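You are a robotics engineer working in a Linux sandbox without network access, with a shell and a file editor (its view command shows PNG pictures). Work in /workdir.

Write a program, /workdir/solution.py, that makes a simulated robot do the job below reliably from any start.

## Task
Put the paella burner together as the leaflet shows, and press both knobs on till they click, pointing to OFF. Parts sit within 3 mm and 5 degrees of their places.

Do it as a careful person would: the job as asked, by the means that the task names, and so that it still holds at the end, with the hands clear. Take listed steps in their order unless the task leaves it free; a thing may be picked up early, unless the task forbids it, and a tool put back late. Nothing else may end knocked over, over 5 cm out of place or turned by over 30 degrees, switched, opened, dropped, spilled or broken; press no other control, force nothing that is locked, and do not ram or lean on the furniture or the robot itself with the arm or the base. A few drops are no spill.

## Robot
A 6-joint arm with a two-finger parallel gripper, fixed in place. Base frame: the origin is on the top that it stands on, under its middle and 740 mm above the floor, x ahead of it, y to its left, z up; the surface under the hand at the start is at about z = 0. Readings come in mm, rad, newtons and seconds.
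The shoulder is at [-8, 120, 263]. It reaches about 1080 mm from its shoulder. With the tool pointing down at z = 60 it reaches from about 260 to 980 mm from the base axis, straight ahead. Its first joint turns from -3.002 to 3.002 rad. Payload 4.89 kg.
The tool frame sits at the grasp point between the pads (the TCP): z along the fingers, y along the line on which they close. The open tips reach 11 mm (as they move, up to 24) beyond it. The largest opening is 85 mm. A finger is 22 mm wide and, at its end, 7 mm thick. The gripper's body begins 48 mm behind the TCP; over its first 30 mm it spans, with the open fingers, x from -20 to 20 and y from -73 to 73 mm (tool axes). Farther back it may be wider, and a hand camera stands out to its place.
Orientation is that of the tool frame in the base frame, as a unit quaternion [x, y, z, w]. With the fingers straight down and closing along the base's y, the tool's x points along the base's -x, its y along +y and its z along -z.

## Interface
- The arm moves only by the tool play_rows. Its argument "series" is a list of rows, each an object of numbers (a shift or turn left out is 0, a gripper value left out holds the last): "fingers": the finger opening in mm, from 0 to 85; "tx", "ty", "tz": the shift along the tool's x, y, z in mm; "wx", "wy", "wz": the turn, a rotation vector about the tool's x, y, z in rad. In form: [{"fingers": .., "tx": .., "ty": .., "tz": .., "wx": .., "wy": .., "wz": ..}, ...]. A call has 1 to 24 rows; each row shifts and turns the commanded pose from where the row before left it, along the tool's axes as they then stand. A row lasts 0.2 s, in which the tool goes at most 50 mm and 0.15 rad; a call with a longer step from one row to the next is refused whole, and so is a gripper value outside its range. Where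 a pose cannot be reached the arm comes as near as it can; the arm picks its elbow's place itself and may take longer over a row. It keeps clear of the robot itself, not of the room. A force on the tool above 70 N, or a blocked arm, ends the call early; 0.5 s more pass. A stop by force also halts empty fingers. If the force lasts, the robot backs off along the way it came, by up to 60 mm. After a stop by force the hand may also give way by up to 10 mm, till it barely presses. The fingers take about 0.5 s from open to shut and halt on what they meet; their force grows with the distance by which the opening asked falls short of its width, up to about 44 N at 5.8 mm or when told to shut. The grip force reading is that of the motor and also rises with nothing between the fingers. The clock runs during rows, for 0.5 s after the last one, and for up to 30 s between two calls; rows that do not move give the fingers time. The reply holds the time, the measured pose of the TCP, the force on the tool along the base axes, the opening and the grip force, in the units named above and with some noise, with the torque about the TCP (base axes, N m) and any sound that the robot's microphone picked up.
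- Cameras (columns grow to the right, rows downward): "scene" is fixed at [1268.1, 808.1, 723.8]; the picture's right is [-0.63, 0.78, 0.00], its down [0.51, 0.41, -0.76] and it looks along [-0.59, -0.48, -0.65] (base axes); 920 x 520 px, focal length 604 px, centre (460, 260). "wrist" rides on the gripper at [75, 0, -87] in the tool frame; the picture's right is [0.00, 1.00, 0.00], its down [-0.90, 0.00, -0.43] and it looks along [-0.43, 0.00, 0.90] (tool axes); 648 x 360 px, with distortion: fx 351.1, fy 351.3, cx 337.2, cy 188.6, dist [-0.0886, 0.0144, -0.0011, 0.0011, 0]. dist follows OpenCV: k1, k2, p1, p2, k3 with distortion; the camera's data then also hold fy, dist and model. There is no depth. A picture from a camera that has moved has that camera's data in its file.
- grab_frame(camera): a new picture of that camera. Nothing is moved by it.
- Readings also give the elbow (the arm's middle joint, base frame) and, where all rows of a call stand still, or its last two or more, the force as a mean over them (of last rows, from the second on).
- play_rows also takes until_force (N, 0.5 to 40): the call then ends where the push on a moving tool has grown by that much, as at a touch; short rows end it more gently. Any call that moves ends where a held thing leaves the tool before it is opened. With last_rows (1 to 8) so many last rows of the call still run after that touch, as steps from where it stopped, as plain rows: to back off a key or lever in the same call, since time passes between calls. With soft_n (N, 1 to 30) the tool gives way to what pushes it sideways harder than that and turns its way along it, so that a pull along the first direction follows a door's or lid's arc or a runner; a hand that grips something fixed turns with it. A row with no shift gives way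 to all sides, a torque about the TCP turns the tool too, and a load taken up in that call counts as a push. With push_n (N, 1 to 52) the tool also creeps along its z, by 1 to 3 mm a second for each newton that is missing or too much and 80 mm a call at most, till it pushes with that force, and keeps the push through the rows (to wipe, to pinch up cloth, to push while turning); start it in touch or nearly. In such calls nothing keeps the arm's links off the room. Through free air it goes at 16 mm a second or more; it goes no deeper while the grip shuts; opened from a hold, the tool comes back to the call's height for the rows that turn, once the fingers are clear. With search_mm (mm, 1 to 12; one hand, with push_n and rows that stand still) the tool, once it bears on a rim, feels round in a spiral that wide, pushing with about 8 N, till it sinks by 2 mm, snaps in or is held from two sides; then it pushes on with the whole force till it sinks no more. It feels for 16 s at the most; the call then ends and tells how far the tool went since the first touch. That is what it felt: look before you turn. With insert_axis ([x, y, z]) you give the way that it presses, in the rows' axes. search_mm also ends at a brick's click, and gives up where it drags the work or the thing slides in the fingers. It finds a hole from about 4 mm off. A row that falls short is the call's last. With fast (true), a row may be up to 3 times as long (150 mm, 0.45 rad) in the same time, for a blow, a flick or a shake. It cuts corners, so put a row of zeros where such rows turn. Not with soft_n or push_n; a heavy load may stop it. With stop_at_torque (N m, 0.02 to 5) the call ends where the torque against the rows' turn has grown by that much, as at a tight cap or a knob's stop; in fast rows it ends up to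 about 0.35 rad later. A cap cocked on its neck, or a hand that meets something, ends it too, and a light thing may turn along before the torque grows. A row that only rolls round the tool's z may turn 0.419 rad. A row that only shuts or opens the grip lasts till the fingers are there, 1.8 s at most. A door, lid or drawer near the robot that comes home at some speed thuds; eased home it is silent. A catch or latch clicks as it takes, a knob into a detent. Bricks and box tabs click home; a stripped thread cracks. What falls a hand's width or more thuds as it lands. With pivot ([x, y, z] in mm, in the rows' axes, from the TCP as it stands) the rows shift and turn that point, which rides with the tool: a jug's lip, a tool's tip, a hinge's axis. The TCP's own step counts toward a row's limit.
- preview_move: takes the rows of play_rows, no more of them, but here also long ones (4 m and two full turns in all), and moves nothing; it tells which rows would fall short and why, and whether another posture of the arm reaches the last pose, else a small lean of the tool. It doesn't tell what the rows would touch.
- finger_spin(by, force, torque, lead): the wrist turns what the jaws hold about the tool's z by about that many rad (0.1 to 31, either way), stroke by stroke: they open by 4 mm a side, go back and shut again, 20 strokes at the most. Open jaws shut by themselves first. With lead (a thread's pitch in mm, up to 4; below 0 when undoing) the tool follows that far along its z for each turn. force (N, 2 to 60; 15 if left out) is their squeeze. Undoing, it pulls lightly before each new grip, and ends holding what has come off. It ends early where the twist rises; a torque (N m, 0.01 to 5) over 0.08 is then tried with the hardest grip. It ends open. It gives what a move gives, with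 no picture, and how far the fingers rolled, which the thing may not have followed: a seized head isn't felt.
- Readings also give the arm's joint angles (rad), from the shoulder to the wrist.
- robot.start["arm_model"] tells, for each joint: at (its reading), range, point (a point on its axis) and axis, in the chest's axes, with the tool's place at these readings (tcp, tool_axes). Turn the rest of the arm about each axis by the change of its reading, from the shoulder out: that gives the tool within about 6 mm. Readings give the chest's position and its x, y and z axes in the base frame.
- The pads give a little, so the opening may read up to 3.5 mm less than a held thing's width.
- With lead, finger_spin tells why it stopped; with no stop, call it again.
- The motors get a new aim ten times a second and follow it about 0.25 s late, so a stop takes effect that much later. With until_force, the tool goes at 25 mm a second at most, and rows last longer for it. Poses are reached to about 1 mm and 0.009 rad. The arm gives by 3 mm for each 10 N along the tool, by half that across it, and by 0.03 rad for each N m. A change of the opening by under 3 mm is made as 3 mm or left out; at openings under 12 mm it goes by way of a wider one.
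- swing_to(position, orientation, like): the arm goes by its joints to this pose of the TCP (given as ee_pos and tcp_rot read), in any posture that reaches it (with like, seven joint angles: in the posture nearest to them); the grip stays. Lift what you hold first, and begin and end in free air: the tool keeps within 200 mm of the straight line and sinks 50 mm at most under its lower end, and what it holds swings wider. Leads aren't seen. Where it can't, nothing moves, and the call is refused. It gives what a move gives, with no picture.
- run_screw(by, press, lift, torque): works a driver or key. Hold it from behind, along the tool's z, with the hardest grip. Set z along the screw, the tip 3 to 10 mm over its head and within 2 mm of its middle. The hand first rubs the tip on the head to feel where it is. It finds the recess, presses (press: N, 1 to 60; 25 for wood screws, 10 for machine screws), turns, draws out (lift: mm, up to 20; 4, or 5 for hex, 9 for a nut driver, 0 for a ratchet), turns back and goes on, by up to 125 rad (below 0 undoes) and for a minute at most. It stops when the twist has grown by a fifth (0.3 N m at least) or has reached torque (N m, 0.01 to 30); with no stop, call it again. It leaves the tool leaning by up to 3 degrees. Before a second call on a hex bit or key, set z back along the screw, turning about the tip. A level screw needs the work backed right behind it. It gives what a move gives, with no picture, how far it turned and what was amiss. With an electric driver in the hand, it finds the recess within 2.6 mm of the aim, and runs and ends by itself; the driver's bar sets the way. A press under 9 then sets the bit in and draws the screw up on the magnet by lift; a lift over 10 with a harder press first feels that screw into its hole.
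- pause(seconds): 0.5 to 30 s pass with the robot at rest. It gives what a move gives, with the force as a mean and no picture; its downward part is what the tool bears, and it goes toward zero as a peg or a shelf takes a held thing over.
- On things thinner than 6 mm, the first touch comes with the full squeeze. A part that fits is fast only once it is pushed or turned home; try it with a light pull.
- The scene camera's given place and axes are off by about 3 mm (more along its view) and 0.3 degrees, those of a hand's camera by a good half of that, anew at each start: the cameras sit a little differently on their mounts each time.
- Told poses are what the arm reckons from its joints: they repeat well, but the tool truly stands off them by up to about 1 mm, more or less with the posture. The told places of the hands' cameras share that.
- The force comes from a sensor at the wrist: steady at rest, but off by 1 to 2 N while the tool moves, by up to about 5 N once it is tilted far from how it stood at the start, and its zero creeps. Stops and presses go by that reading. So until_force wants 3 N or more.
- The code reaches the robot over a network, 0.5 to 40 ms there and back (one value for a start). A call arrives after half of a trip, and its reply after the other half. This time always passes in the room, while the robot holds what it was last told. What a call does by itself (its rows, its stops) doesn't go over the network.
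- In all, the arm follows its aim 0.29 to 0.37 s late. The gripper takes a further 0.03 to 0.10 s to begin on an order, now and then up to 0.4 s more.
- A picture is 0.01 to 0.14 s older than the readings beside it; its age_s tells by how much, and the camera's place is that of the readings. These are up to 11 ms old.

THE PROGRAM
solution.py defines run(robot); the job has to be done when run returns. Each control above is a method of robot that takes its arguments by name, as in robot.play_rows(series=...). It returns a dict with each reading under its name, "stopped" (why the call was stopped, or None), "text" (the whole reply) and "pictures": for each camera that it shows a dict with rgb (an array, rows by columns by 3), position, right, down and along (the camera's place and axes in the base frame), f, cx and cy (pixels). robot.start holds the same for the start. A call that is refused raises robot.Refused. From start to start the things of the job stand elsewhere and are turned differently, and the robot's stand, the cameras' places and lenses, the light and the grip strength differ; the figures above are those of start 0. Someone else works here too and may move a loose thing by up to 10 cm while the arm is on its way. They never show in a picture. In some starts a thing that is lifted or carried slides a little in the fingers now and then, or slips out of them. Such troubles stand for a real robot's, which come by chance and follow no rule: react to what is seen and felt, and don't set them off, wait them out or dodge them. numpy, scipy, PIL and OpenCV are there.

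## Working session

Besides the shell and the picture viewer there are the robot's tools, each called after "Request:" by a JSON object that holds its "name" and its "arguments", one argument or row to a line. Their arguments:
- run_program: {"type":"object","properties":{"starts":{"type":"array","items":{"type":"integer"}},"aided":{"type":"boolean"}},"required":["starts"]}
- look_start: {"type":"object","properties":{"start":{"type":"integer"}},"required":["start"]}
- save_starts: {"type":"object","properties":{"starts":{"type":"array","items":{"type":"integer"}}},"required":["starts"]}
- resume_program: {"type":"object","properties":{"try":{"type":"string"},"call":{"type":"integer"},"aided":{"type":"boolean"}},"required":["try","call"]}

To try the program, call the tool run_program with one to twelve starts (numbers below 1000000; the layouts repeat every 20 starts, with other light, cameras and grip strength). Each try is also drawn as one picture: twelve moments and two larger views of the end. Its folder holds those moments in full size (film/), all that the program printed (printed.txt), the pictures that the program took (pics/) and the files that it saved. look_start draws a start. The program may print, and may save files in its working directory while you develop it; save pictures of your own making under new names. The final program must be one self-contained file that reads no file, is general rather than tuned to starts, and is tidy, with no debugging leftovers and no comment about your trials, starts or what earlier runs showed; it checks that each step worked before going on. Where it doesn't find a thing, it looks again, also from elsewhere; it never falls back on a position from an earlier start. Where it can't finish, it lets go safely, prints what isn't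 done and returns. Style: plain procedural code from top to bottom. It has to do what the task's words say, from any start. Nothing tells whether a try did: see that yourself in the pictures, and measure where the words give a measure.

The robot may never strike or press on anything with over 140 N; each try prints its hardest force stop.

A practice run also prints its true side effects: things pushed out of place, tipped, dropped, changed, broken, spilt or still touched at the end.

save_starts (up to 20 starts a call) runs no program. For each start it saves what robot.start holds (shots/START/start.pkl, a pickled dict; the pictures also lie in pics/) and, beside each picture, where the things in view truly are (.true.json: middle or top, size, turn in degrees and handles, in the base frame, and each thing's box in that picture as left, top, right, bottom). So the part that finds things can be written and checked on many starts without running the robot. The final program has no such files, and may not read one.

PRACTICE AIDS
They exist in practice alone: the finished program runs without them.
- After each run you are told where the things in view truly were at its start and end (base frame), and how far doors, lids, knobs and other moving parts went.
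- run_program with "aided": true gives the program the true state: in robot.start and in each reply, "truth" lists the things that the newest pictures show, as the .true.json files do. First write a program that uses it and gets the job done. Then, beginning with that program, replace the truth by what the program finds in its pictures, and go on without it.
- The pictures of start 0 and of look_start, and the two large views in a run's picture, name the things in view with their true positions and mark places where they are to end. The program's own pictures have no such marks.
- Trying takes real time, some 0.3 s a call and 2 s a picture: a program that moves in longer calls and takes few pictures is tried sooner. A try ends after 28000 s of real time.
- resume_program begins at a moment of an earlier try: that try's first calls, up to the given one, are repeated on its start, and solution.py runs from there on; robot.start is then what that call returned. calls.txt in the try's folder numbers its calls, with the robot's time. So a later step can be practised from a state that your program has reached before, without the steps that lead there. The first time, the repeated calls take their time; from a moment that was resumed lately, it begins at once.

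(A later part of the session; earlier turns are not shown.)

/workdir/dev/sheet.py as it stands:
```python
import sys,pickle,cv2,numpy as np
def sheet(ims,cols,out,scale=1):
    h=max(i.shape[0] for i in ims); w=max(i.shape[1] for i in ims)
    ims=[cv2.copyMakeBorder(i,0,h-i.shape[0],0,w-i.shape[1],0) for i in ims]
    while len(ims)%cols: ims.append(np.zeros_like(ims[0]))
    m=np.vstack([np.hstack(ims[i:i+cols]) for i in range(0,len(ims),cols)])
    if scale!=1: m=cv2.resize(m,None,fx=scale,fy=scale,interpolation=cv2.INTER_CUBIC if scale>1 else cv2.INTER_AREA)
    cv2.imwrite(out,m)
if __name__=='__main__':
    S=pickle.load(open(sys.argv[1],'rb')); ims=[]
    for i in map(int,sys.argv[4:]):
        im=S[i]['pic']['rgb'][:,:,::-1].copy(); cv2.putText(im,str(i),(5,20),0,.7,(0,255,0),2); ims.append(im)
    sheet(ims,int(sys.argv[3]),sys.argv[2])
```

Request:
{"name": "run_program", "arguments": {
  "starts": [1,3,5,6,10,11,14,15,16,17,18,19]
}}

```text
start 1: the program ran to its end; ended at 992 s after 549 calls; force stops 0; side effects: none; picture: runs/020_start1/film.png
truly, at the start (base frame, mm): burner frame middle [524.0, 212.0, 43.0], turned 175.0 degrees; small burner ring middle [229.0, 111.0, 20.0], turned -178.0 degrees; large burner ring middle [902.0, 266.0, 20.0], turned -143.0 degrees; pan support middle [223.0, 360.0, 35.0], turned -180.0 degrees; pan support middle [68.0, 379.0, 7.0], turned 1.0 degrees; pan support middle [71.0, 249.0, 6.0], turned 85.0 degrees; gas knob middle [678.0, 412.0, 12.0], turned -160.0 degrees; gas knob middle [302.0, 407.0, 12.0], turned -94.0 degrees; support holder middle [215.0, 315.0, 27.0], turned -180.0 degrees
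truly, at the end (base frame, mm): burner frame middle [524.0, 212.0, 43.0], turned 175.0 degrees; small burner ring middle [604.0, 204.0, 76.0], turned 175.0 degrees; large burner ring middle [604.0, 205.0, 76.0], turned 175.0 degrees; pan support middle [493.0, 215.0, 89.0], turned 175.0 degrees; pan support middle [667.0, 295.0, 89.0], turned 55.0 degrees; pan support middle [24.0, 244.0, 6.0], turned 89.0 degrees; gas knob middle [678.0, 412.0, 12.0], turned -160.0 degrees; gas knob middle [302.0, 407.0, 12.0], turned -94.0 degrees; support holder middle [215.0, 315.0, 27.0], turned 180.0 degrees
Not fitted: 1 support(s), 2 knob(s)

start 3: the program ran to its end; ended at 774 s after 477 calls; force stops 0; side effects: none; picture: runs/020_start3/film.png
truly, at the start (base frame, mm): burner frame middle [590.0, -155.0, 43.0], turned 3.0 degrees; small burner ring middle [881.0, -71.0, 20.0], turned 6.0 degrees; large burner ring middle [259.0, -190.0, 20.0], turned -95.0 degrees; pan support middle [826.0, -365.0, -13.0], turned -70.0 degrees; pan support middle [1051.0, -215.0, 6.0], turned -38.0 degrees; pan support middle [927.0, -203.0, 6.0], turned -15.0 degrees; gas knob middle [632.0, -354.0, 12.0], turned 139.0 degrees; gas knob middle [720.0, -346.0, 12.0], turned -59.0 degrees
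truly, at the end (base frame, mm): burner frame middle [591.0, -155.0, 43.0], turned 3.0 degrees; small burner ring middle [512.0, -160.0, 76.0], turned 3.0 degrees; large burner ring middle [511.0, -161.0, 76.0], turned 3.0 degrees; pan support middle [462.0, -259.0, 89.0], turned -117.0 degrees; pan support middle [622.0, -154.0, 89.0], turned 3.0 degrees; pan support middle [450.0, -68.0, 89.0], turned 123.0 degrees; gas knob middle [709.0, -118.0, 80.0], turned 3.0 degrees; gas knob middle [712.0, -178.0, 80.0], turned 3.0 degrees
The burner is assembled.

start 5: the program ran to its end; ended at 583 s after 386 calls; force stops 0; side effects: none; picture: runs/020_start5/film.png
truly, at the start (base frame, mm): burner frame middle [561.0, 235.0, 43.0], turned -15.0 degrees; small burner ring middle [244.0, 113.0, 20.0], turned -153.0 degrees; large burner ring middle [934.0, 63.0, 20.0], turned 101.0 degrees; pan support middle [223.0, 360.0, 35.0], turned -180.0 degrees; pan support middle [223.0, 315.0, 35.0], turned -180.0 degrees; pan support middle [147.0, 428.0, 6.0], turned 4.0 degrees; gas knob middle [303.0, 392.0, 12.0], turned 177.0 degrees; gas knob middle [109.0, 323.0, 12.0], turned 130.0 degrees; support holder middle [215.0, 315.0, 27.0], turned -180.0 degrees
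truly, at the end (base frame, mm): burner frame middle [561.0, 235.0, 43.0], turned -15.0 degrees; small burner ring middle [484.0, 256.0, 76.0], turned -15.0 degrees; large burner ring middle [484.0, 255.0, 76.0], turned -15.0 degrees; pan support middle [405.0, 178.0, 89.0], turned -135.0 degrees; pan support middle [591.0, 227.0, 89.0], turned -15.0 degrees; pan support middle [456.0, 363.0, 89.0], turned 105.0 degrees; gas knob middle [669.0, 174.0, 80.0], turned -16.0 degrees; gas knob middle [685.0, 232.0, 80.0], turned -15.0 degrees; support holder middle [215.0, 315.0, 27.0], turned 180.0 degrees
The burner is assembled.

start 6: the program ran to its end; ended at 765 s after 455 calls; force stops 1, the hardest at 70 N; side effects: none; picture: runs/020_start6/film.png
truly, at the start (base frame, mm): burner frame middle [328.0, -384.0, 42.0], turned 90.0 degrees; small burner ring middle [228.0, -99.0, 20.0], turned 122.0 degrees; large burner ring middle [306.0, -819.0, 20.0], turned 132.0 degrees; pan support middle [474.0, 60.0, 6.0], turned 79.0 degrees; pan support middle [406.0, 30.0, 6.0], turned 96.0 degrees; pan support middle [362.0, 6.0, 6.0], turned 137.0 degrees; gas knob middle [361.0, -166.0, 12.0], turned -137.0 degrees; gas knob middle [493.0, -152.0, 12.0], turned 113.0 degrees; support holder middle [415.0, -65.0, 27.0], turned 90.0 degrees
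truly, at the end (base frame, mm): burner frame middle [328.0, -383.0, 42.0], turned 90.0 degrees; small burner ring middle [327.0, -464.0, 76.0], turned 89.0 degrees; large burner ring middle [327.0, -463.0, 76.0], turned 89.0 degrees; pan support middle [423.0, -519.0, 89.0], turned -30.0 degrees; pan support middle [328.0, -352.0, 89.0], turned 90.0 degrees; pan support middle [231.0, -517.0, 89.0], turned -150.0 degrees; gas knob middle [298.0, -263.0, 80.0], turned 90.0 degrees; gas knob middle [358.0, -263.0, 80.0], turned 90.0 degrees; support holder middle [415.0, -65.0, 27.0], turned 90.0 degrees
The burner is assembled.

start 10: the program ran to its end; ended at 852 s after 554 calls; force stops 0; side effects: none; picture: runs/020_start10/film.png
truly, at the start (base frame, mm): burner frame middle [515.0, 185.0, 43.0], turned 180.0 degrees; small burner ring middle [207.0, 74.0, 20.0], turned 178.0 degrees; large burner ring middle [900.0, 186.0, 20.0], turned 107.0 degrees; pan support middle [255.0, 362.0, 6.0], turned 144.0 degrees; pan support middle [102.0, 349.0, 6.0], turned 116.0 degrees; pan support middle [225.0, 236.0, 35.0], turned 178.0 degrees; gas knob middle [518.0, 365.0, 12.0], turned 113.0 degrees; gas knob middle [308.0, 274.0, 12.0], turned 13.0 degrees
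truly, at the end (base frame, mm): burner frame middle [515.0, 185.0, 43.0], turned 180.0 degrees; small burner ring middle [595.0, 186.0, 76.0], turned -180.0 degrees; large burner ring middle [595.0, 185.0, 76.0], turned 180.0 degrees; pan support middle [651.0, 281.0, 89.0], turned 60.0 degrees; pan support middle [484.0, 185.0, 89.0], turned 180.0 degrees; pan support middle [651.0, 89.0, 89.0], turned -60.0 degrees; gas knob middle [395.0, 155.0, 80.0], turned -180.0 degrees; gas knob middle [395.0, 215.0, 80.0], turned -180.0 degrees
The burner is assembled.

start 11: the program ran to its end; ended at 793 s after 530 calls; force stops 0; side effects: none; picture: runs/020_start11/film.png
truly, at the start (base frame, mm): burner frame middle [538.0, 310.0, 43.0], turned 9.0 degrees; small burner ring middle [248.0, 185.0, 20.0], turned -152.0 degrees; large burner ring middle [912.0, 275.0, 20.0], turned -138.0 degrees; pan support middle [223.0, 410.0, 35.0], turned -180.0 degrees; pan support middle [191.0, 480.0, 6.0], turned 0.0 degrees; pan support middle [93.0, 194.0, 6.0], turned -130.0 degrees; gas knob middle [312.0, 392.0, 12.0], turned -134.0 degrees; gas knob middle [308.0, 453.0, 12.0], turned -55.0 degrees; support holder middle [215.0, 365.0, 27.0], turned -180.0 degrees
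truly, at the end (base frame, mm): burner frame middle [538.0, 310.0, 43.0], turned 9.0 degrees; small burner ring middle [460.0, 297.0, 76.0], turned 9.0 degrees; large burner ring middle [459.0, 297.0, 76.0], turned 9.0 degrees; pan support middle [390.0, 384.0, 89.0], turned 129.0 degrees; pan support middle [569.0, 314.0, 89.0], turned 9.0 degrees; pan support middle [419.0, 194.0, 89.0], turned -111.0 degrees; gas knob middle [653.0, 357.0, 80.0], turned 8.0 degrees; gas knob middle [662.0, 298.0, 80.0], turned 9.0 degrees; support holder middle [215.0, 365.0, 27.0], turned 180.0 degrees
The burner is assembled.

start 14: the program ran to its end; ended at 760 s after 484 calls; force stops 0; side effects: none; picture: runs/020_start14/film.png
truly, at the start (base frame, mm): burner frame middle [519.0, 234.0, 43.0], turned 179.0 degrees; small burner ring middle [231.0, 138.0, 20.0], turned -158.0 degrees; large burner ring middle [865.0, 216.0, 20.0], turned -69.0 degrees; pan support middle [133.0, 390.0, 6.0], turned 175.0 degrees; pan support middle [280.0, 338.0, 35.0], turned 22.0 degrees; pan support middle [112.0, 286.0, 6.0], turned 96.0 degrees; gas knob middle [547.0, 390.0, 12.0], turned -140.0 degrees; gas knob middle [439.0, 414.0, 12.0], turned -175.0 degrees; support holder middle [215.0, 315.0, 27.0], turned -180.0 degrees
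truly, at the end (base frame, mm): burner frame middle [519.0, 234.0, 43.0], turned 179.0 degrees; small burner ring middle [599.0, 232.0, 76.0], turned 179.0 degrees; large burner ring middle [599.0, 232.0, 76.0], turned 179.0 degrees; pan support middle [488.0, 234.0, 89.0], turned 179.0 degrees; pan support middle [656.0, 327.0, 89.0], turned 59.0 degrees; pan support middle [652.0, 135.0, 89.0], turned -61.0 degrees; gas knob middle [398.0, 206.0, 80.0], turned 178.0 degrees; gas knob middle [399.0, 266.0, 80.0], turned 179.0 degrees; support holder middle [215.0, 315.0, 27.0], turned -180.0 degrees
The burner is assembled.

start 15: the program ran to its end; ended at 1263 s after 658 calls; force stops 0; side effects: none; picture: runs/020_start15/film.png
truly, at the start (base frame, mm): burner frame middle [333.0, -462.0, 42.0], turned 90.0 degrees; small burner ring middle [235.0, -99.0, 20.0], turned 104.0 degrees; large burner ring middle [214.0, -824.0, 20.0], turned 99.0 degrees; pan support middle [438.0, -194.0, 6.0], turned -52.0 degrees; pan support middle [390.0, 19.0, 6.0], turned -3.0 degrees; pan support middle [498.0, -177.0, 6.0], turned -18.0 degrees; gas knob middle [519.0, -382.0, 12.0], turned -133.0 degrees; gas knob middle [486.0, 34.0, 12.0], turned 160.0 degrees; leaflet middle [61.0, -446.0, 133.0], turned 89.0 degrees
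truly, at the end (base frame, mm): burner frame middle [333.0, -462.0, 42.0], turned 90.0 degrees; small burner ring middle [334.0, -542.0, 76.0], turned 90.0 degrees; large burner ring middle [333.0, -541.0, 76.0], turned 90.0 degrees; pan support middle [407.0, -234.0, 6.0], turned 7.0 degrees; pan support middle [429.0, -597.0, 89.0], turned -30.0 degrees; pan support middle [237.0, -597.0, 89.0], turned -150.0 degrees; gas knob middle [519.0, -382.0, 12.0], turned -133.0 degrees; gas knob middle [486.0, 34.0, 12.0], turned 160.0 degrees; leaflet middle [61.0, -446.0, 133.0], turned 89.0 degrees
Not fitted: 1 support(s), 2 knob(s)

start 16: the program ran to its end; ended at 786 s after 472 calls; force stops 1, the hardest at 70 N; side effects: none; picture: runs/020_start16/film.png
truly, at the start (base frame, mm): burner frame middle [309.0, -395.0, 43.0], turned 87.0 degrees; small burner ring middle [200.0, -121.0, 20.0], turned 89.0 degrees; large burner ring middle [314.0, -785.0, 20.0], turned -89.0 degrees; pan support middle [509.0, 27.0, 6.0], turned 69.0 degrees; pan support middle [362.0, 68.0, 7.0], turned -13.0 degrees; pan support middle [364.0, -52.0, 35.0], turned 89.0 degrees; gas knob middle [492.0, -165.0, 12.0], turned 149.0 degrees; gas knob middle [506.0, -323.0, 12.0], turned 137.0 degrees; leaflet middle [-12.0, -445.0, 133.0], turned 83.0 degrees; rice box middle [-60.0, -920.0, 90.0], turned 104.0 degrees
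truly, at the end (base frame, mm): burner frame middle [309.0, -395.0, 43.0], turned 87.0 degrees; small burner ring middle [306.0, -474.0, 76.0], turned 87.0 degrees; large burner ring middle [305.0, -474.0, 76.0], turned 87.0 degrees; pan support middle [206.0, -524.0, 89.0], turned -153.0 degrees; pan support middle [311.0, -364.0, 89.0], turned 87.0 degrees; pan support middle [398.0, -535.0, 89.0], turned -33.0 degrees; gas knob middle [285.0, -273.0, 80.0], turned 87.0 degrees; gas knob middle [345.0, -276.0, 80.0], turned 87.0 degrees; leaflet middle [-12.0, -445.0, 133.0], turned 83.0 degrees; rice box middle [-60.0, -920.0, 90.0], turned 104.0 degrees
The burner is assembled.

start 17: the program ran to its end; ended at 633 s after 407 calls; force stops 0; side effects: none; picture: runs/020_start17/film.png
truly, at the start (base frame, mm): burner frame middle [550.0, 209.0, 43.0], turned -174.0 degrees; small burner ring middle [216.0, 84.0, 20.0], turned -137.0 degrees; large burner ring middle [902.0, 212.0, 20.0], turned 21.0 degrees; pan support middle [96.0, 334.0, 6.0], turned -99.0 degrees; pan support middle [240.0, 309.0, 35.0], turned 179.0 degrees; pan support middle [254.0, 409.0, 6.0], turned 136.0 degrees; gas knob middle [335.0, 309.0, 12.0], turned 83.0 degrees; gas knob middle [562.0, 417.0, 12.0], turned -68.0 degrees; support holder middle [232.0, 309.0, 27.0], turned 179.0 degrees
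truly, at the end (base frame, mm): burner frame middle [550.0, 209.0, 43.0], turned -174.0 degrees; small burner ring middle [629.0, 216.0, 76.0], turned -175.0 degrees; large burner ring middle [629.0, 217.0, 76.0], turned -174.0 degrees; pan support middle [675.0, 318.0, 89.0], turned 66.0 degrees; pan support middle [694.0, 127.0, 89.0], turned -54.0 degrees; pan support middle [519.0, 206.0, 89.0], turned -174.0 degrees; gas knob middle [427.0, 227.0, 80.0], turned -175.0 degrees; gas knob middle [433.0, 167.0, 80.0], turned -175.0 degrees; support holder middle [232.0, 309.0, 27.0], turned 179.0 degrees
The burner is assembled.

start 18: the program ran to its end; ended at 613 s after 391 calls; force stops 0; side effects: none; picture: runs/020_start18/film.png
truly, at the start (base frame, mm): burner frame middle [518.0, 189.0, 43.0], turned 180.0 degrees; small burner ring middle [207.0, 118.0, 20.0], turned -160.0 degrees; large burner ring middle [896.0, 255.0, 20.0], turned -173.0 degrees; pan support middle [236.0, 392.0, 35.0], turned 180.0 degrees; pan support middle [236.0, 347.0, 35.0], turned 180.0 degrees; pan support middle [98.0, 288.0, 6.0], turned 66.0 degrees; gas knob middle [492.0, 404.0, 12.0], turned -43.0 degrees; gas knob middle [409.0, 411.0, 12.0], turned 17.0 degrees; leaflet middle [467.0, -91.0, 133.0], turned 179.0 degrees
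truly, at the end (base frame, mm): burner frame middle [518.0, 189.0, 43.0], turned 180.0 degrees; small burner ring middle [598.0, 189.0, 76.0], turned 179.0 degrees; large burner ring middle [598.0, 190.0, 76.0], turned 180.0 degrees; pan support middle [652.0, 92.0, 89.0], turned -60.0 degrees; pan support middle [487.0, 189.0, 89.0], turned 180.0 degrees; pan support middle [654.0, 284.0, 89.0], turned 60.0 degrees; gas knob middle [398.0, 160.0, 80.0], turned 179.0 degrees; gas knob middle [398.0, 220.0, 80.0], turned 179.0 degrees; leaflet middle [467.0, -91.0, 133.0], turned 179.0 degrees
The burner is assembled.

start 19: the program ran to its end; ended at 820 s after 493 calls; force stops 0; side effects: none; picture: runs/020_start19/film.png
truly, at the start (base frame, mm): burner frame middle [553.0, 224.0, 43.0], turned -178.0 degrees; small burner ring middle [210.0, 106.0, 20.0], turned -179.0 degrees; large burner ring middle [953.0, 153.0, 20.0], turned -114.0 degrees; pan support middle [387.0, 421.0, 6.0], turned 1.0 degrees; pan support middle [180.0, 401.0, 6.0], turned 138.0 degrees; pan support middle [223.0, 270.0, 35.0], turned 180.0 degrees; gas knob middle [323.0, 294.0, 12.0], turned -142.0 degrees; gas knob middle [306.0, 378.0, 12.0], turned 165.0 degrees; leaflet middle [564.0, -79.0, 133.0], turned -179.0 degrees; support holder middle [215.0, 315.0, 27.0], turned 180.0 degrees
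truly, at the end (base frame, mm): burner frame middle [553.0, 224.0, 43.0], turned -178.0 degrees; small burner ring middle [633.0, 227.0, 76.0], turned -178.0 degrees; large burner ring middle [633.0, 227.0, 76.0], turned -178.0 degrees; pan support middle [685.0, 325.0, 89.0], turned 62.0 degrees; pan support middle [691.0, 134.0, 89.0], turned -58.0 degrees; pan support middle [522.0, 223.0, 89.0], turned -178.0 degrees; gas knob middle [434.0, 190.0, 80.0], turned -178.0 degrees; gas knob middle [431.0, 250.0, 80.0], turned -178.0 degrees; leaflet middle [564.0, -79.0, 133.0], turned -179.0 degrees; support holder middle [215.0, 314.0, 27.0], turned -180.0 degrees
The burner is assembled.
```

```bash
cd /workdir; cat /tmp/mc2.txt; cat dev/lg.sh; dev/lg.sh 020_start1 170 | sed -n '1,400p' | grep -n "" | tail -75
```

```text
11,5,0 knob
   at (306.4,406.4,0.0) ypr [-47.1   0.    0. ] free 38 takes 0 ends 15 spots [(np.float64(544.0), np.float64(124.0)), (np.float64(304.0), np.float64(394.0)), (np.float64(634.0), np.float64(154.0)), (np.float64(274.0), np.float64(214.0)), (np.float64(94.0), np.float64(364.0)), (np.float64(4.0), np.float64(364.0))]
   at (306.4,366.4,-0.0) ypr [-47.1   0.    0. ] free 41 takes 0 ends 15 spots [(np.float64(544.0), np.float64(124.0)), (np.float64(306.0), np.float64(366.0)), (np.float64(274.0), np.float64(214.0)), (np.float64(634.0), np.float64(154.0)), (np.float64(94.0), np.float64(364.0)), (np.float64(4.0), np.float64(364.0))]
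   at (306.4,406.4,-0.0) ypr [-47.1   0.    0. ] free 38 takes 0 ends 15 spots [(np.float64(544.0), np.float64(124.0)), (np.float64(304.0), np.float64(394.0)), (np.float64(634.0), np.float64(154.0)), (np.float64(274.0), np.float64(214.0)), (np.float64(94.0), np.float64(364.0)), (np.float64(4.0), np.float64(364.0))]
4,0,1 knob
   at (695.9,393.1,16.3) ypr [  39.1   87.1 -180. ] free 20 takes 2 ends 16 spots [(np.float64(484.0), np.float64(328.0)), (np.float64(364.0), np.float64(328.0)), (np.float64(514.0), np.float64(88.0)), (np.float64(784.0), np.float64(328.0)), (np.float64(274.0), np.float64(328.0)), (np.float64(814.0), np.float64(118.0))]
   at (788.3,354.8,16.3) ypr [ 39.1  87.1 180. ] free 59 takes 7 ends 16 spots [(np.float64(484.0), np.float64(328.0)), (np.float64(784.0), np.float64(328.0)), (np.float64(364.0), np.float64(328.0)), (np.float64(514.0), np.float64(88.0)), (np.float64(844.0), np.float64(268.0)), (np.float64(814.0), np.float64(118.0))]
   at (859.0,284.1,16.3) ypr [ 39.1  87.1 180. ] free 113 takes 8 ends 16 spots [(np.float64(484.0), np.float64(328.0)), (np.float64(844.0), np.float64(268.0)), (np.float64(814.0), np.float64(118.0)), (np.float64(784.0), np.float64(328.0)), (np.float64(544.0), np.float64(58.0)), (np.float64(874.0), np.float64(178.0))]
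7,0,1 knob
   at (467.4,-271.8,24.0) ypr [-45.7   0.  180. ] free 37 takes 19 ends 19 spots [(np.float64(424.0), np.float64(-242.0)), (np.float64(424.0), np.float64(-362.0)), (np.float64(184.0), np.float64(-422.0)), (np.float64(424.0), np.float64(28.0)), (np.float64(304.0), np.float64(-212.0)), (np.float64(334.0), np.float64(28.0))]
   at (430.5,-256.5,24.0) ypr [-45.7   0.  180. ] free 72 takes 18 ends 19 spots [(np.float64(430.0), np.float64(-257.0)), (np.float64(424.0), np.float64(-362.0)), (np.float64(184.0), np.float64(-422.0)), (np.float64(424.0), np.float64(28.0)), (np.float64(304.0), np.float64(-212.0)), (np.float64(244.0), np.float64(-152.0))]
   at (430.5,-356.5,24.0) ypr [-45.7   0.  180. ] free 55 takes 15 ends 19 spots [(np.float64(430.0), np.float64(-357.0)), (np.float64(424.0), np.float64(-242.0)), (np.float64(184.0), np.float64(-422.0)), (np.float64(304.0), np.float64(-212.0)), (np.float64(424.0), np.float64(28.0)), (np.float64(184.0), np.float64(-572.0))]
9,0,1 knob
   at (353.8,366.8,24.0) ypr [-30.6   0.  180. ] free 41 takes 25 ends 20 spots [(np.float64(346.0), np.float64(328.0)), (np.float64(436.0), np.float64(358.0)), (np.float64(526.0), np.float64(358.0)), (np.float64(496.0), np.float64(88.0)), (np.float64(316.0), np.float64(208.0)), (np.float64(316.0), np.float64(118.0))]
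   at (338.5,329.8,24.0) ypr [-30.6   0.  180. ] free 68 takes 22 ends 20 spots [(np.float64(338.0), np.float64(330.0)), (np.float64(436.0), np.float64(358.0)), (np.float64(496.0), np.float64(88.0)), (np.float64(526.0), np.float64(358.0)), (np.float64(316.0), np.float64(208.0)), (np.float64(316.0), np.float64(118.0))]
   at (375.4,345.1,24.0) ypr [-30.6   0.  180. ] free 63 takes 23 ends 20 spots [(np.float64(375.0), np.float64(345.0)), (np.float64(496.0), np.float64(328.0)), (np.float64(496.0), np.float64(88.0)), (np.float64(316.0), np.float64(208.0)), (np.float64(316.0), np.float64(118.0)), (np.float64(76.0), np.float64(328.0))]
13,0,1 knob
   at (105.8,270.3,16.9) ypr [-19.4   0.  118.6] free 120 takes 8 ends 20 spots [(np.float64(274.0), np.float64(328.0)), (np.float64(154.0), np.float64(298.0)), (np.float64(64.0), np.float64(298.0)), (np.float64(274.0), np.float64(238.0)), (np.float64(544.0), np.float64(58.0)), (np.float64(454.0), np.float64(88.0))]
   at (198.2,308.6,16.9) ypr [-19.4   0.  118.6] free 107 takes 13 ends 20 spots [(np.float64(274.0), np.float64(328.0)), (np.float64(196.0), np.float64(301.0)), (np.float64(274.0), np.float64(238.0)), (np.float64(544.0), np.float64(58.0)), (np.float64(94.0), np.float64(328.0)), (np.float64(484.0), np.float64(118.0))]
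   at (268.2,308.6,16.9) ypr [-19.4   0.  118.6] free 105 takes 17 ends 20 spots [(np.float64(266.0), np.float64(301.0)), (np.float64(544.0), np.float64(58.0)), (np.float64(334.0), np.float64(358.0)), (np.float64(184.0), np.float64(328.0)), (np.float64(484.0), np.float64(118.0)), (np.float64(274.0), np.float64(208.0))]
1,1,1 knob
   at (318.2,333.3,16.9) ypr [ -28.     0.  -118.6] free 57 takes 13 ends 17 spots [(np.float64(472.0), np.float64(328.0)), (np.float64(322.0), np.float64(340.0)), (np.float64(502.0), np.float64(28.0)), (np.float64(472.0), np.float64(-62.0)), (np.float64(412.0), np.float64(28.0)), (np.float64(262.0), np.float64(148.0))]
   at (358.2,333.3,16.9) ypr [ -28.     0.  -118.6] free 58 takes 17 ends 17 spots [(np.float64(362.0), np.float64(340.0)), (np.float64(472.0), np.float64(328.0)), (np.float64(502.0), np.float64(28.0)), (np.float64(472.0), np.float64(-62.0)), (np.float64(412.0), np.float64(28.0)), (np.float64(262.0), np.float64(148.0))]
   at (458.2,333.3,16.9) ypr [ -28.     0.  -118.6] free 64 takes 14 ends 17 spots [(np.float64(462.0), np.float64(340.0)), (np.float64(382.0), np.float64(358.0)), (np.float64(532.0), np.float64(28.0)), (np.float64(442.0), np.float64(58.0)), (np.float64(472.0), np.float64(-32.0)), (np.float64(442.0), np.float64(-122.0))]
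10,1,1 knob
   at (291.4,205.9,24.0) ypr [-44.7   0.  180. ] free 58 takes 12 ends 12 spots [(np.float64(256.0), np.float64(238.0)), (np.float64(466.0), np.float64(298.0)), (np.float64(466.0), np.float64(28.0)), (np.float64(346.0), np.float64(298.0)), (np.float64(256.0), np.float64(148.0)), (np.float64(376.0), np.float64(-2.0))]
   move None
15,1,1 knob
   at (433.2,-406.3,16.9) ypr [ 42.4  -0.  118.6] free 48 takes 0 ends 22 spots [(np.float64(454.0), np.float64(-332.0)), (np.float64(438.0), np.float64(-412.0)), (np.float64(424.0), np.float64(-212.0)), (np.float64(334.0), np.float64(-212.0)), (np.float64(424.0), np.float64(-122.0)), (np.float64(214.0), np.float64(-422.0))]
   at (448.5,-369.4,16.9) ypr [ 42.4   0.  118.6] free 50 takes 13 ends 22 spots [(np.float64(454.0), np.float64(-375.0)), (np.float64(424.0), np.float64(-212.0)), (np.float64(424.0), np.float64(-122.0)), (np.float64(334.0), np.float64(-212.0)), (np.float64(214.0), np.float64(-422.0)), (np.float64(424.0), np.float64(-32.0))]
   at (448.5,-329.4,16.9) ypr [ 42.4   0.  118.6] free 50 takes 8 ends 22 spots [(np.float64(454.0), np.float64(-335.0)), (np.float64(424.0), np.float64(-212.0)), (np.float64(454.0), np.float64(-422.0)), (np.float64(424.0), np.float64(-122.0)), (np.float64(334.0), np.float64(-212.0)), (np.float64(424.0), np.float64(-32.0))]
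16,0,1 support
   at (319.8,32.7,8.0) ypr [-45.3   2.9  90. ] free 169 takes 13 ends 32 spots [(np.float64(364.0), np.float64(16.0)), (np.float64(364.0), np.float64(-74.0)), (np.float64(304.0), np.float64(76.0)), (np.float64(394.0), np.float64(106.0)), (np.float64(274.0), np.float64(-14.0)), (np.float64(274.0), np.float64(-104.0))]
   at (390.5,103.4,8.0) ypr [-45.3   2.9  90. ] free 112 takes 32 ends 32 spots [(np.float64(364.0), np.float64(76.0)), (np.float64(364.0), np.float64(-14.0)), (np.float64(364.0), np.float64(-104.0)), (np.float64(274.0), np.float64(76.0)), (np.float64(274.0), np.float64(-14.0)), (np.float64(274.0), np.float64(-104.0))]
   at (390.5,63.4,8.0) ypr [-45.3   2.9  90. ] free 112 takes 26 ends 32 spots [(np.float64(364.0), np.float64(46.0)), (np.float64(364.0), np.float64(-44.0)), (np.float64(304.0), np.float64(-104.0)), (np.float64(304.0), np.float64(106.0)), (np.float64(274.0), np.float64(16.0)), (np.float64(394.0), np.float64(-134.0))]
#!/bin/sh
# brief log
grep -v "locate\|  found\|scene\|  frame 0.[6-9]\|in hand 0.[5-9]\|before grip 0.[5-9]\|state None\|press [0-9]\|ring turn\|rice\|holder\|gripped\|^check.* 0\.[6-9][0-9]* (" /workdir/runs/$1/log.txt | cut -c1-${2:-150}
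12:== large ring 239 (604.1 203.2 58.7|0.4 -0.1 174.5)
13:  state 0 [(-0.5 -0.7 -0.1|0.2 0.3 -0.0)]
14:== support 249 (70.7 287.3 5.7|-88.9 2.9 -95.2)
15:  move [1 8.72 2 16 32 32 11 (85.8 285.1 26.2|176.1 -40.0 177.3) (667.2 67.4 83.5|-0.0 -0.0 114.6)]
16:  before grip 0.499 (0.1 -0.0 -0.2|0.0 0.1 -0.0)
17:      ~ 273 None stopped in row 12: the force on the tool changed by as much as was ask [-0.1 -0.8 -1.3]
18:== support 278 (71.3 287.4 7.1|-90.1 3.0 -95.2)
19:  move [0 9.53 2.35 16 32 32 11 (85.6 284.8 24.6|175.4 -49.7 178.3) (455.4 217.9 83.4|0.0 -0.0 -5.4)]
20:      ~ 299 None stopped in row 12: the force on the tool changed by as much as was ask [-1.6 -1.6 -0.9]
21:== support 304 (104.1 378.6 20.9|0.0 32.4 -179.6)
22:  move [2 1.37 0 16 32 32 0 (86.2 378.3 47.4|-179.9 -31.7 0.6) (691.6 326.0 83.5|0.0 0.0 -125.4)]
23:  lowered (0.2 -0.1 -0.3|-0.0 -0.2 0.1) [-0.285] [0.38 -0.5 -0.97]
24:== support 367 (691.1 325.9 83.2|0.0 -0.2 -125.3)
25:  state 2 [(0.7 -0.1 0.4|-0.1 2.7 0.0)]
26:== support 376 (186.9 361.8 28.4|5.0 -1.2 -0.2)
27:  move [0 1.29 0 16 32 32 0 (188.2 359.2 61.6|179.4 -0.3 -179.9) (455.1 218.2 83.4|0.0 -0.0 -5.4)]
28:  lowered (-0.0 0.2 0.6|0.1 -0.2 0.2) [0.644] [-0.23 -0.25 3.15]
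29:== support 425 (455.2 218.0 84.0|0.2 -0.2 -5.4)
30:  state 0 [(0.4 0.4 0.6|0.6 2.8 -0.1)]
31:== support 434 (70.9 287.1 7.0|-89.8 3.0 -95.2)
32:  move None
33:  push [(132.4 230.4 27.1|180.0 -25.0 180.0) (104.1 258.7 27.1|180.0 -25.0 180.0)]
34:== support 466 (41.7 316.0 6.5|-89.3 2.9 -95.5)
35:  move None
36:  push [(115.1 261.7 27.3|180.0 -25.0 180.0) (78.1 277.0 27.3|180.0 -25.0 180.0)]
37:== support 500 (22.5 311.8 6.8|-89.1 3.0 -104.5)
38:  move [1 10.4 2.7 16 32 32 13 (40.6 299.2 22.7|173.9 -60.0 178.2) (666.9 66.7 83.4|-0.0 0.0 114.6)]
39:      ~ 524 None stopped in row 8: the force on the tool changed by as much as was aske [-0.9 -1.9 -2.5]
40:== support 529 (28.0 301.6 7.4|-90.2 3.0 -97.0)
41:  move [1 10.5 2 16 32 32 11 (42.5 298.7 26.4|176.1 -40.2 175.4) (666.9 66.7 83.4|-0.0 0.0 114.6)]
42:      ~ 550 None stopped in row 12: the force on the tool changed by as much as was ask [-0.4 -1.1 0.2]
43:== support 555 (28.1 301.5 7.4|-90.2 2.9 -97.0)
44:  move None
45:  push [(24.2 266.3 27.4|-180.0 -25.0 -135.0) (52.5 294.6 27.4|-180.0 -25.0 -135.0)]
46:== support 587 (56.3 330.0 6.9|-89.8 3.0 -97.0)
47:  move None
48:  push [(95.7 295.3 24.7|180.0 0.0 180.0) (55.7 295.3 24.7|180.0 0.0 180.0)]
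49:== support 619 (4.8 312.7 6.6|-89.9 2.9 -92.0)
50:  move None
51:  push [(-14.6 336.7 24.6|180.0 0.0 180.0) (13.7 308.4 24.6|180.0 0.0 180.0)]
52:== support 652 (40.6 283.0 6.5|-89.4 3.2 -89.7)
53:  move None
54:  push [(98.7 232.1 27.2|-180.0 -25.0 -135.0) (70.5 260.3 27.2|-180.0 -25.0 -135.0)]
55:== support 684 (-5.5 318.9 6.7|-89.5 3.0 -80.7)
56:  move None
57:  push [(22.1 271.4 26.6|155.0 0.0 -45.0) (50.3 299.7 26.6|155.0 0.0 -45.0)]
58:== support 722 (44.8 326.1 6.0|-89.4 3.2 -81.6)
59:  move [1 11.2 2.35 16 32 32 11 (55.1 317.6 24.9|175.3 -49.4 -167.4) (666.9 66.7 83.4|-0.0 0.0 114.6)]
60:      ~ 746 None stopped in row 11: the force on the tool changed by as much as was ask [-1.6 -0.8 -0.4]
61:== support 752 (40.3 316.2 7.2|-89.5 3.1 -81.0)
62:  move None
63:  push [(93.7 316.9 24.6|180.0 0.0 180.0) (56.7 301.5 24.6|180.0 0.0 180.0)]
64:== support 784 (2.4 300.7 6.5|-89.1 2.8 -81.1)
65:  move None
66:  push [(-12.6 277.8 27.1|-180.0 -25.0 -135.0) (24.4 293.1 27.1|-180.0 -25.0 -135.0)]
67:== support 818 (47.4 319.1 6.6|-89.7 3.0 -76.1)
68:  move [1 12.6 2 16 32 32 11 (32.5 311.7 26.3|176.3 -39.9 -172.4) (666.9 66.7 83.4|-0.0 0.0 114.6)]
69:      ~ 838 None stopped in row 11: the force on the tool changed by as much as was ask [-0.9 -0.8 0.3]
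70:== support 844 (18.0 311.3 7.2|-89.9 2.8 -84.7)
71:  move None
72:  push [(16.7 338.3 24.5|180.0 0.0 180.0) (32.0 301.4 24.5|180.0 0.0 180.0)]
73:== support 875 (33.0 274.3 6.4|-89.3 2.9 -84.8)
74:  move [1 12.7 2.7 16 32 32 13 (40.2 279.7 22.4|174.1 -59.7 -170.6) (666.9 66.7 83.4|-0.0 0.0 114.6)]
75:  before grip 0 (0.0 0.0 0.0|0.0 0.0 -0.0)
76:== support 895 (27.5 279.5 7.1|-89.8 3.0 -85.6)
77:  move None
78:  push [(68.4 394.9 24.9|180.0 0.0 180.0) (41.7 330.2 24.9|180.0 0.0 180.0)]
79:== support 928 (10.2 305.9 6.8|-90.4 2.7 -93.6)
80:  move None
81:  push [(12.2 339.1 24.8|180.0 0.0 180.0) (27.5 302.1 24.8|180.0 0.0 180.0)]
82:== support 960 (31.9 273.2 6.7|-89.6 3.1 -91.2)
83:  move [1 12.8 2.7 16 32 32 13 (36.6 280.4 22.4|174.1 -59.7 -174.9) (666.9 66.7 83.4|-0.0 0.0 114.6)]
84:  before grip 0.363 (0.1 -0.1 -0.2|0.0 0.1 -0.0)
85:      ~ 983 None stopped in row 10: the force on the tool changed by as much as was ask [-2.1 -1.5 0.4]
86:END 992 [1 support(s) 2 knob(s)] 157
```

```bash
cd /workdir && for s in 6 16; do echo "--- $s"; grep -n -B12 -A6 "~.*force" runs/020_start$s/log.txt | cut -c1-220 | grep -B12 -A6 -i "70 N\|above" | head -40; done
```

```text
--- 6
166-    press 5.9 15.5 [0.3 0.5 -1]
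167-== knob 674 (358.7 -264.3 66.8|-0.2 0.1 89.6)
168-  locate knob 1 0.935 (358.7 -264.3 66.6|0.1 -0.5 89.4) []
169-  locate knob 2 0.905 (358.6 -264.2 66.3|0.3 -0.3 89.6) []
170-    frame 0.969 (0.2 -0.3 -0.0|0.0 0.0 0.1)
171-  state 0 [(0.1 0.1 -0.2|0.4 -0.3 -0.1)]
172-== knob 683 (360.6 -166.7 -1.7|0.4 -0.2 -136.1)
173-  locate knob 1 0.8 (360.8 -166.3 -2.0|-0.2 0.5 -137.3) []
174-  locate knob 2 0.832 (360.6 -166.6 -1.4|0.0 -0.0 -137.0) []
175-  state None []
176-  move [1 2.57 0 12.4 28.4 28.4 0 (360.6 -166.6 29.7|180.0 0.0 43.0) (298.7 -264.0 66.4|-0.1 -0.0 89.7)]
177-  before grip 0.818 (0.0 -0.1 0.0|0.0 -0.0 -0.0)
178:      ~ 707 None the force on the tool passed its limit at 70 N (the readings are from  [1.1 -1.2 1.8]
179-  gripped (-0.5 -0.1 -0.0|-0.1 0.2 -0.0) 12.8 33.8
180-    in hand 0.824 0 (0.1 -0.1 0.0|0.0 -0.4 0.0) 12.8
181-    frame 0.86 (-0.0 0.1 -0.0|0.0 0.0 -0.0)
182-    in hand 0.363 0 (3.3 0.2 0.0|-0.0 -0.2 0.0) 12.8
183-    slipped 0.487 0.06 (0.0 0.3 4.8|0.0 0.4 -0.0) 12.8
184-    slipped 0.569 0.06 (0.1 0.4 4.7|0.0 0.4 -0.0) 12.8
--- 16
162-  felt (1.4 0.0 -0.3|-0.9 -1.0 0.4) [-0.37 0.62 1.15]
163-== support 639 (429.3 -555.2 84.7|-0.9 -0.9 147.5)
164-  locate support 1 0.818 (430.2 -554.5 83.1|-1.7 2.1 147.2) []
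165-  locate support 2 0.743 (430.1 -555.4 85.1|-0.4 2.7 147.2) []
166-    frame 0.91 (0.0 -0.1 -0.0|-0.0 0.0 0.1)
167-  state 2 [(0.7 0.1 0.1|-0.5 2.7 -0.0)]
168-== knob 648 (506.2 -322.2 1.6|-13.7 -15.9 40.3)
169-  locate knob 1 0.937 (505.0 -322.7 -0.7|0.5 -0.1 136.8) []
170-  locate knob 2 0.925 (505.1 -322.7 -0.7|0.3 0.1 137.3) []
171-  state None []
172-  move [0 1.37 0 12.4 28.4 28.4 0 (505.2 -322.5 30.4|-179.7 0.1 137.3) (344.3 -276.2 67.6|-0.0 0.1 87.2)]
173-  before grip 0.873 (-0.1 0.1 0.0|-0.0 -0.0 -0.0)
174:      ~ 669 None stopped in row 1: the force on the tool passed its limit at 70 N (the  [1.2 0 -0.1]
175-  gripped (-0.1 -0.5 -0.1|-0.3 -0.2 0.1) 12.7 0.6
176-    in hand 0.926 0 (-0.5 -0.4 -0.0|-0.0 0.0 -0.0) 12.7
177-    frame 0.922 (-0.2 -0.2 -0.0|0.0 -0.0 -0.1)
178-    in hand 0.902 0 (-0.2 -0.4 -0.0|-0.0 0.0 -0.0) 12.7
179-    frame 0.871 (0.5 0.1 -0.0|0.0 0.0 0.1)
180-    in hand 0.937 0 (0.2 -0.2 -0.0|-0.0 0.0 -0.0) 12.7
```

```bash
cd /workdir && head -3 runs/020_start1/calls.txt | cut -c1-300; awk '{ if ($0 ~ /./) print }' runs/020_start1/calls.txt | sed -n '148,175p' | cut -c1-330; cat dev/pt.py
```

```text
1 0.0 s grab_frame
2 3.3 s play_rows
3 4.3 s pause
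148 258.6 s pause
149 258.6 s grab_frame
150 260.4 s play_rows
151 261.4 s pause
152 266.9 s play_rows
153 269.2 s play_rows
154 270.2 s pause
155 270.2 s grab_frame
156 273.2 s play_rows
157 274.1 s play_rows
158 275.1 s pause
159 276.7 s play_rows
160 278.4 s play_rows
161 281.1 s play_rows
162 282.4 s play_rows
163 283.4 s pause
164 284.4 s pause
165 284.4 s grab_frame
166 287.4 s play_rows
167 288.4 s pause
168 288.4 s grab_frame
169 290.1 s play_rows
170 291.1 s pause
171 295.2 s play_rows
172 296.2 s pause
173 296.2 s grab_frame
174 299.1 s play_rows
175 299.9 s play_rows
"""pt.py RUN t0 t1 [cols scale cam]: sheet of the pictures taken between two robot times"""
import sys,glob,cv2
sys.path.insert(0,'/workdir/dev')
from sheet import sheet
run=glob.glob(f'/workdir/runs/{sys.argv[1]}')[0]
calls=[(int(l.split()[0]),float(l.split()[1])) for l in open(run+'/calls.txt') if 'grab_frame' in l]
pics=[p for p in sorted(glob.glob(run+'/pics/*.png'),key=lambda f:int(f.split('/')[-1].split('_')[0])) if not p.split('/')[-1].startswith('000_')]
ims=[]
for (n,t),f in zip(calls,pics):
    if float(sys.argv[2])<=t<=float(sys.argv[3]) and (sys.argv[6] if len(sys.argv)>6 else 'wrist') in f:
        im=cv2.imread(f); im=(255*(im/255.)**.8).astype('uint8'); cv2.putText(im,'%s %.0fs'%(f.split('/')[-1][:4],t),(5,20),0,.7,(0,255,0),2); ims.append(im)
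sheet(ims[:16],int(sys.argv[4]) if len(sys.argv)>4 else 3,'/tmp/a.png',float(sys.argv[5]) if len(sys.argv)>5 else .8)
print(len(ims))
```

```bash
cd /workdir && dev/lg.sh 020_start15 190 | tail -90
```

```text
      ~ no way (312.6 -82.4 91.4|-160.2 0.4 120.3) (249.8 -112.2 199.4|-180.0 -5.0 -120.0)
  move [0 5.02 2.98 18 34 34 3 (296.2 -99.0 32.0|-179.9 -14.3 120.0) (332.9 -542.5 55.4|-0.1 0.0 90.4)]
  lowered (-0.4 -0.2 3.4|0.2 0.1 0.1) [3.33 3.54 3.29] [0.77 -0.53 -2.82]
== small ring 387 (333.2 -542.8 58.8|0.0 0.2 90.4)
  state 0 [(-0.2 -0.9 -0.0|-0.4 -0.0 0.0)]
== large ring 396 (213.6 -825.6 -1.3|0.1 0.2 -3.2)
  move [0 2.72 0 18 34 34 3 (227.7 -716.6 32.3|-179.9 0.0 172.7) (332.9 -542.7 55.4|-0.1 0.1 90.4)]
  lowered (0.1 -0.4 5.0|-0.4 0.1 0.2) [5 4.45 5.71] [1.36 2.62 1.88]
== large ring 454 (333.3 -542.4 60.5|-0.5 0.1 90.6)
  state 0 [(0.1 -0.2 -0.6|-0.0 0.1 0.0)]
== support 464 (464.3 -222.1 8.5|-92.9 3.8 127.9)
  move [2 9.04 2.35 16 32 32 11 (453.6 -229.5 28.0|176.6 -29.5 39.8) (463.0 -616.6 84.8|-0.0 0.1 150.4)]
      ~ 488 None stopped in row 6: the force on the tool changed by as much as was aske [-0.8 0.9 -3.9]
== support 494 (464.3 -222.4 8.1|-89.5 3.0 128.1)
  move [2 11.1 2.35 16 32 32 11 (453.5 -229.6 27.9|176.5 -30.5 40.1) (463.0 -616.6 84.8|-0.0 0.1 150.4)]
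      ~ 516 None stopped in row 5: the force on the tool changed by as much as was aske [-1.8 0.8 -1.8]
== support 521 (535.1 -185.0 5.8|-90.0 2.8 161.5)
  move [1 8.03 2 16 32 32 11 (529.3 -198.4 27.1|-176.2 40.2 -105.9) (203.2 -618.2 84.3|-0.1 -0.1 30.4)]
    slipped 0.798 0.06 (0.0 -0.1 4.0|0.0 0.1 0.1) 16.1
    slipped 0.798 0.06 (0.0 -0.0 4.0|0.0 0.2 0.1) 16.1
    slipped 0.803 0.06 (0.0 -0.0 4.0|0.0 0.2 0.1) 16.1
    slipped 0.805 0.06 (0.1 0.0 4.1|-0.0 0.2 0.1) 16.1
      ~ 569 None stopped in row 11: the force on the tool changed by as much as was ask [-0.5 5.7 -4.4]
  lowered (0.9 0.6 19.2|0.3 -0.3 -0.2) [19.2] [-0.52 5.78 -4.52]
      ~ 580 None stopped in row 1: it sank and bears again, or is held from two sides;  [-2.4 2 -0.6]
  felt (1.7 2.0 6.2|-0.5 0.7 0.5) [-1.68 2 -1.17]
== support 587 (204.1 -615.6 90.5|-0.6 0.6 30.8)
  state 1 [(0.6 0.2 1.1|-1.2 2.4 0.1)]
== support 596 (427.5 20.9 7.0|-89.0 2.3 176.9)
  move [2 8.48 2 16 32 32 11 (425.9 6.4 26.7|175.7 -39.6 89.5) (463.1 -616.9 84.8|-0.0 0.1 150.2)]
    in hand 0.299 0 (-0.1 0.3 0.0|-0.0 0.2 -0.0) 16.1
    slipped 0.861 0.06 (-0.0 0.4 1.2|0.0 -0.1 0.0) 16.1
  lowered (-0.3 0.2 11.6|-0.2 0.1 -0.2) [11.6] [-0.12 1.15 2.04]
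== support 649 (462.8 -616.5 96.3|-0.2 0.2 150.2)
  state 2 [(1.0 0.4 0.6|0.3 2.6 0.1)]
== support 659 (464.5 -222.3 8.1|-90.5 3.0 128.3)
  move None
  push [(443.1 -184.4 25.8|180.0 0.0 -90.0) (443.1 -224.4 25.8|180.0 0.0 -90.0)]
== support 696 (465.5 -261.9 7.8|-90.4 2.9 128.1)
  move None
  push [(438.5 -206.5 26.1|180.0 0.0 180.0) (438.5 -246.5 26.1|180.0 0.0 180.0)]
== support 730 (461.1 -277.7 8.1|-89.7 3.3 134.0)
  move None
  push [(415.0 -214.2 26.3|180.0 0.0 180.0) (430.3 -251.2 26.3|180.0 0.0 180.0)]
== support 762 (471.1 -296.9 8.3|-90.5 2.4 133.6)
  move None
  push [(415.3 -229.3 26.5|180.0 0.0 180.0) (430.7 -266.2 26.5|180.0 0.0 180.0)]
== support 794 (468.6 -301.3 8.3|-90.2 2.6 142.8)
  move None
  push [(428.5 -323.4 26.0|180.0 0.0 180.0) (428.5 -283.4 26.0|180.0 0.0 180.0)]
== support 828 (450.6 -233.4 8.1|-89.9 3.2 151.3)
  move [None 14.9 2.35 16 32 32 0 (446.0 -253.2 27.4|-176.4 30.2 -100.0) (375.2 38.6 22.3|0.0 32.0 120.0)]
      ~ 851 None stopped in row 4: the force on the tool changed by as much as was aske [-1.2 0.7 -1.4]
== support 856 (449.7 -240.7 7.6|-90.2 3.2 168.1)
  move None
  push [(421.1 -230.4 25.7|180.0 0.0 180.0) (436.4 -267.4 25.7|180.0 0.0 180.0)]
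== support 890 (465.0 -277.8 7.7|-90.1 3.0 168.2)
  move None
  push [(437.1 -315.5 25.9|180.0 0.0 180.0) (437.1 -275.5 25.9|180.0 0.0 180.0)]
== support 924 (455.8 -224.5 8.0|-90.4 3.0 172.7)
  move None
  push [(421.8 -214.1 26.6|180.0 0.0 180.0) (437.2 -251.1 26.6|180.0 0.0 180.0)]
== support 958 (466.3 -266.1 8.6|-90.4 2.8 -178.1)
  move None
  push [(471.7 -294.0 26.2|180.0 0.0 180.0) (443.5 -265.7 26.2|180.0 0.0 180.0)]
== support 991 (427.5 -217.8 8.1|-89.8 2.5 178.2)
  move None
  push [(406.5 -189.2 25.2|180.0 0.0 -90.0) (421.8 -226.2 25.2|180.0 0.0 -90.0)]
== support 1024 (455.1 -256.1 7.6|-90.0 3.4 -167.5)
  move None
  push [(410.7 -196.3 26.1|180.0 0.0 -90.0) (426.0 -233.3 26.1|180.0 0.0 -90.0)]
== support 1057 (457.5 -257.4 8.0|-90.1 3.0 -170.3)
  move None
  push [(416.0 -206.1 26.0|180.0 0.0 180.0) (431.3 -243.1 26.0|180.0 0.0 180.0)]
== support 1091 (461.7 -262.6 7.9|-90.1 2.9 -174.4)
  move None
  push [(421.1 -222.0 25.9|180.0 0.0 180.0) (436.4 -259.0 25.9|180.0 0.0 180.0)]
== support 1124 (465.5 -274.0 7.8|-90.1 2.8 -178.4)
  move None
  push [(454.7 -309.0 26.0|180.0 0.0 180.0) (439.4 -272.1 26.0|180.0 0.0 180.0)]
== support 1158 (440.0 -216.9 7.9|-89.8 2.9 178.1)
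  move None
  push [(413.9 -206.2 25.3|180.0 0.0 -90.0) (429.2 -243.2 25.3|180.0 0.0 -90.0)]
== support 1191 (459.5 -262.7 7.3|-90.1 3.1 -174.0)
  move None
  push [(420.3 -221.4 25.9|180.0 0.0 180.0) (435.6 -258.4 25.9|180.0 0.0 180.0)]
== support 1225 (465.0 -273.4 7.9|-90.1 3.0 -179.8)
  move None
  push [(454.2 -308.4 26.0|180.0 0.0 180.0) (438.9 -271.4 26.0|180.0 0.0 180.0)]
END 1263 [1 support(s) 2 knob(s)] 293
```

```bash
cd /workdir && python dev/pt.py 020_start15 482 520 3 0.75 && cp /tmp/a.png /tmp/b.png && python dev/pt.py 020_start1 268 300 3 0.75; ls runs/020_start15 | head; cat dev/dbg.py
```

```text
4
4
calls.txt
dump.pkl
film
film.png
log.txt
pics
printed.txt
solution.py


def debug(*a):
    def show(x):
        if getattr(x, "shape", 0) == (4, 4):
            return "(%.1f %.1f %.1f|%.1f %.1f %.1f)" % (*x[:3, 3], *Rotation.from_matrix(x[:3, :3]).as_euler("ZYX", degrees=True)[::-1])
        if isinstance(x, (float, np.floating)):
            return "%.3g" % x if abs(x) < 100 else "%.0f" % x
            return "[" + " ".join(map(show, x)) + "]"
        return str(x)
    line = " ".join(map(show, a))
    with open("log.txt", "a") as f:
        f.write(line + "\n")


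import pickle, time
_shots = [0]
_make_view = make_view


def make_view(picture, hidden_by=()):
    view = _make_view(picture, hidden_by)
    view["shot"] = _shots[0]
    _shots[0] += 1
    return view


def dump(name, job, part=None, views=()):
    keep = {k: v for k, v in job.items() if k not in ("robot", "reply", "failed grips")}
    with open("dump.pkl", "ab") as f:
        pickle.dump((name, keep, {"part": part, "views": [{k: v for k, v in view.items() if k not in ("rgb", "maps")} for view in views]}), f)
```

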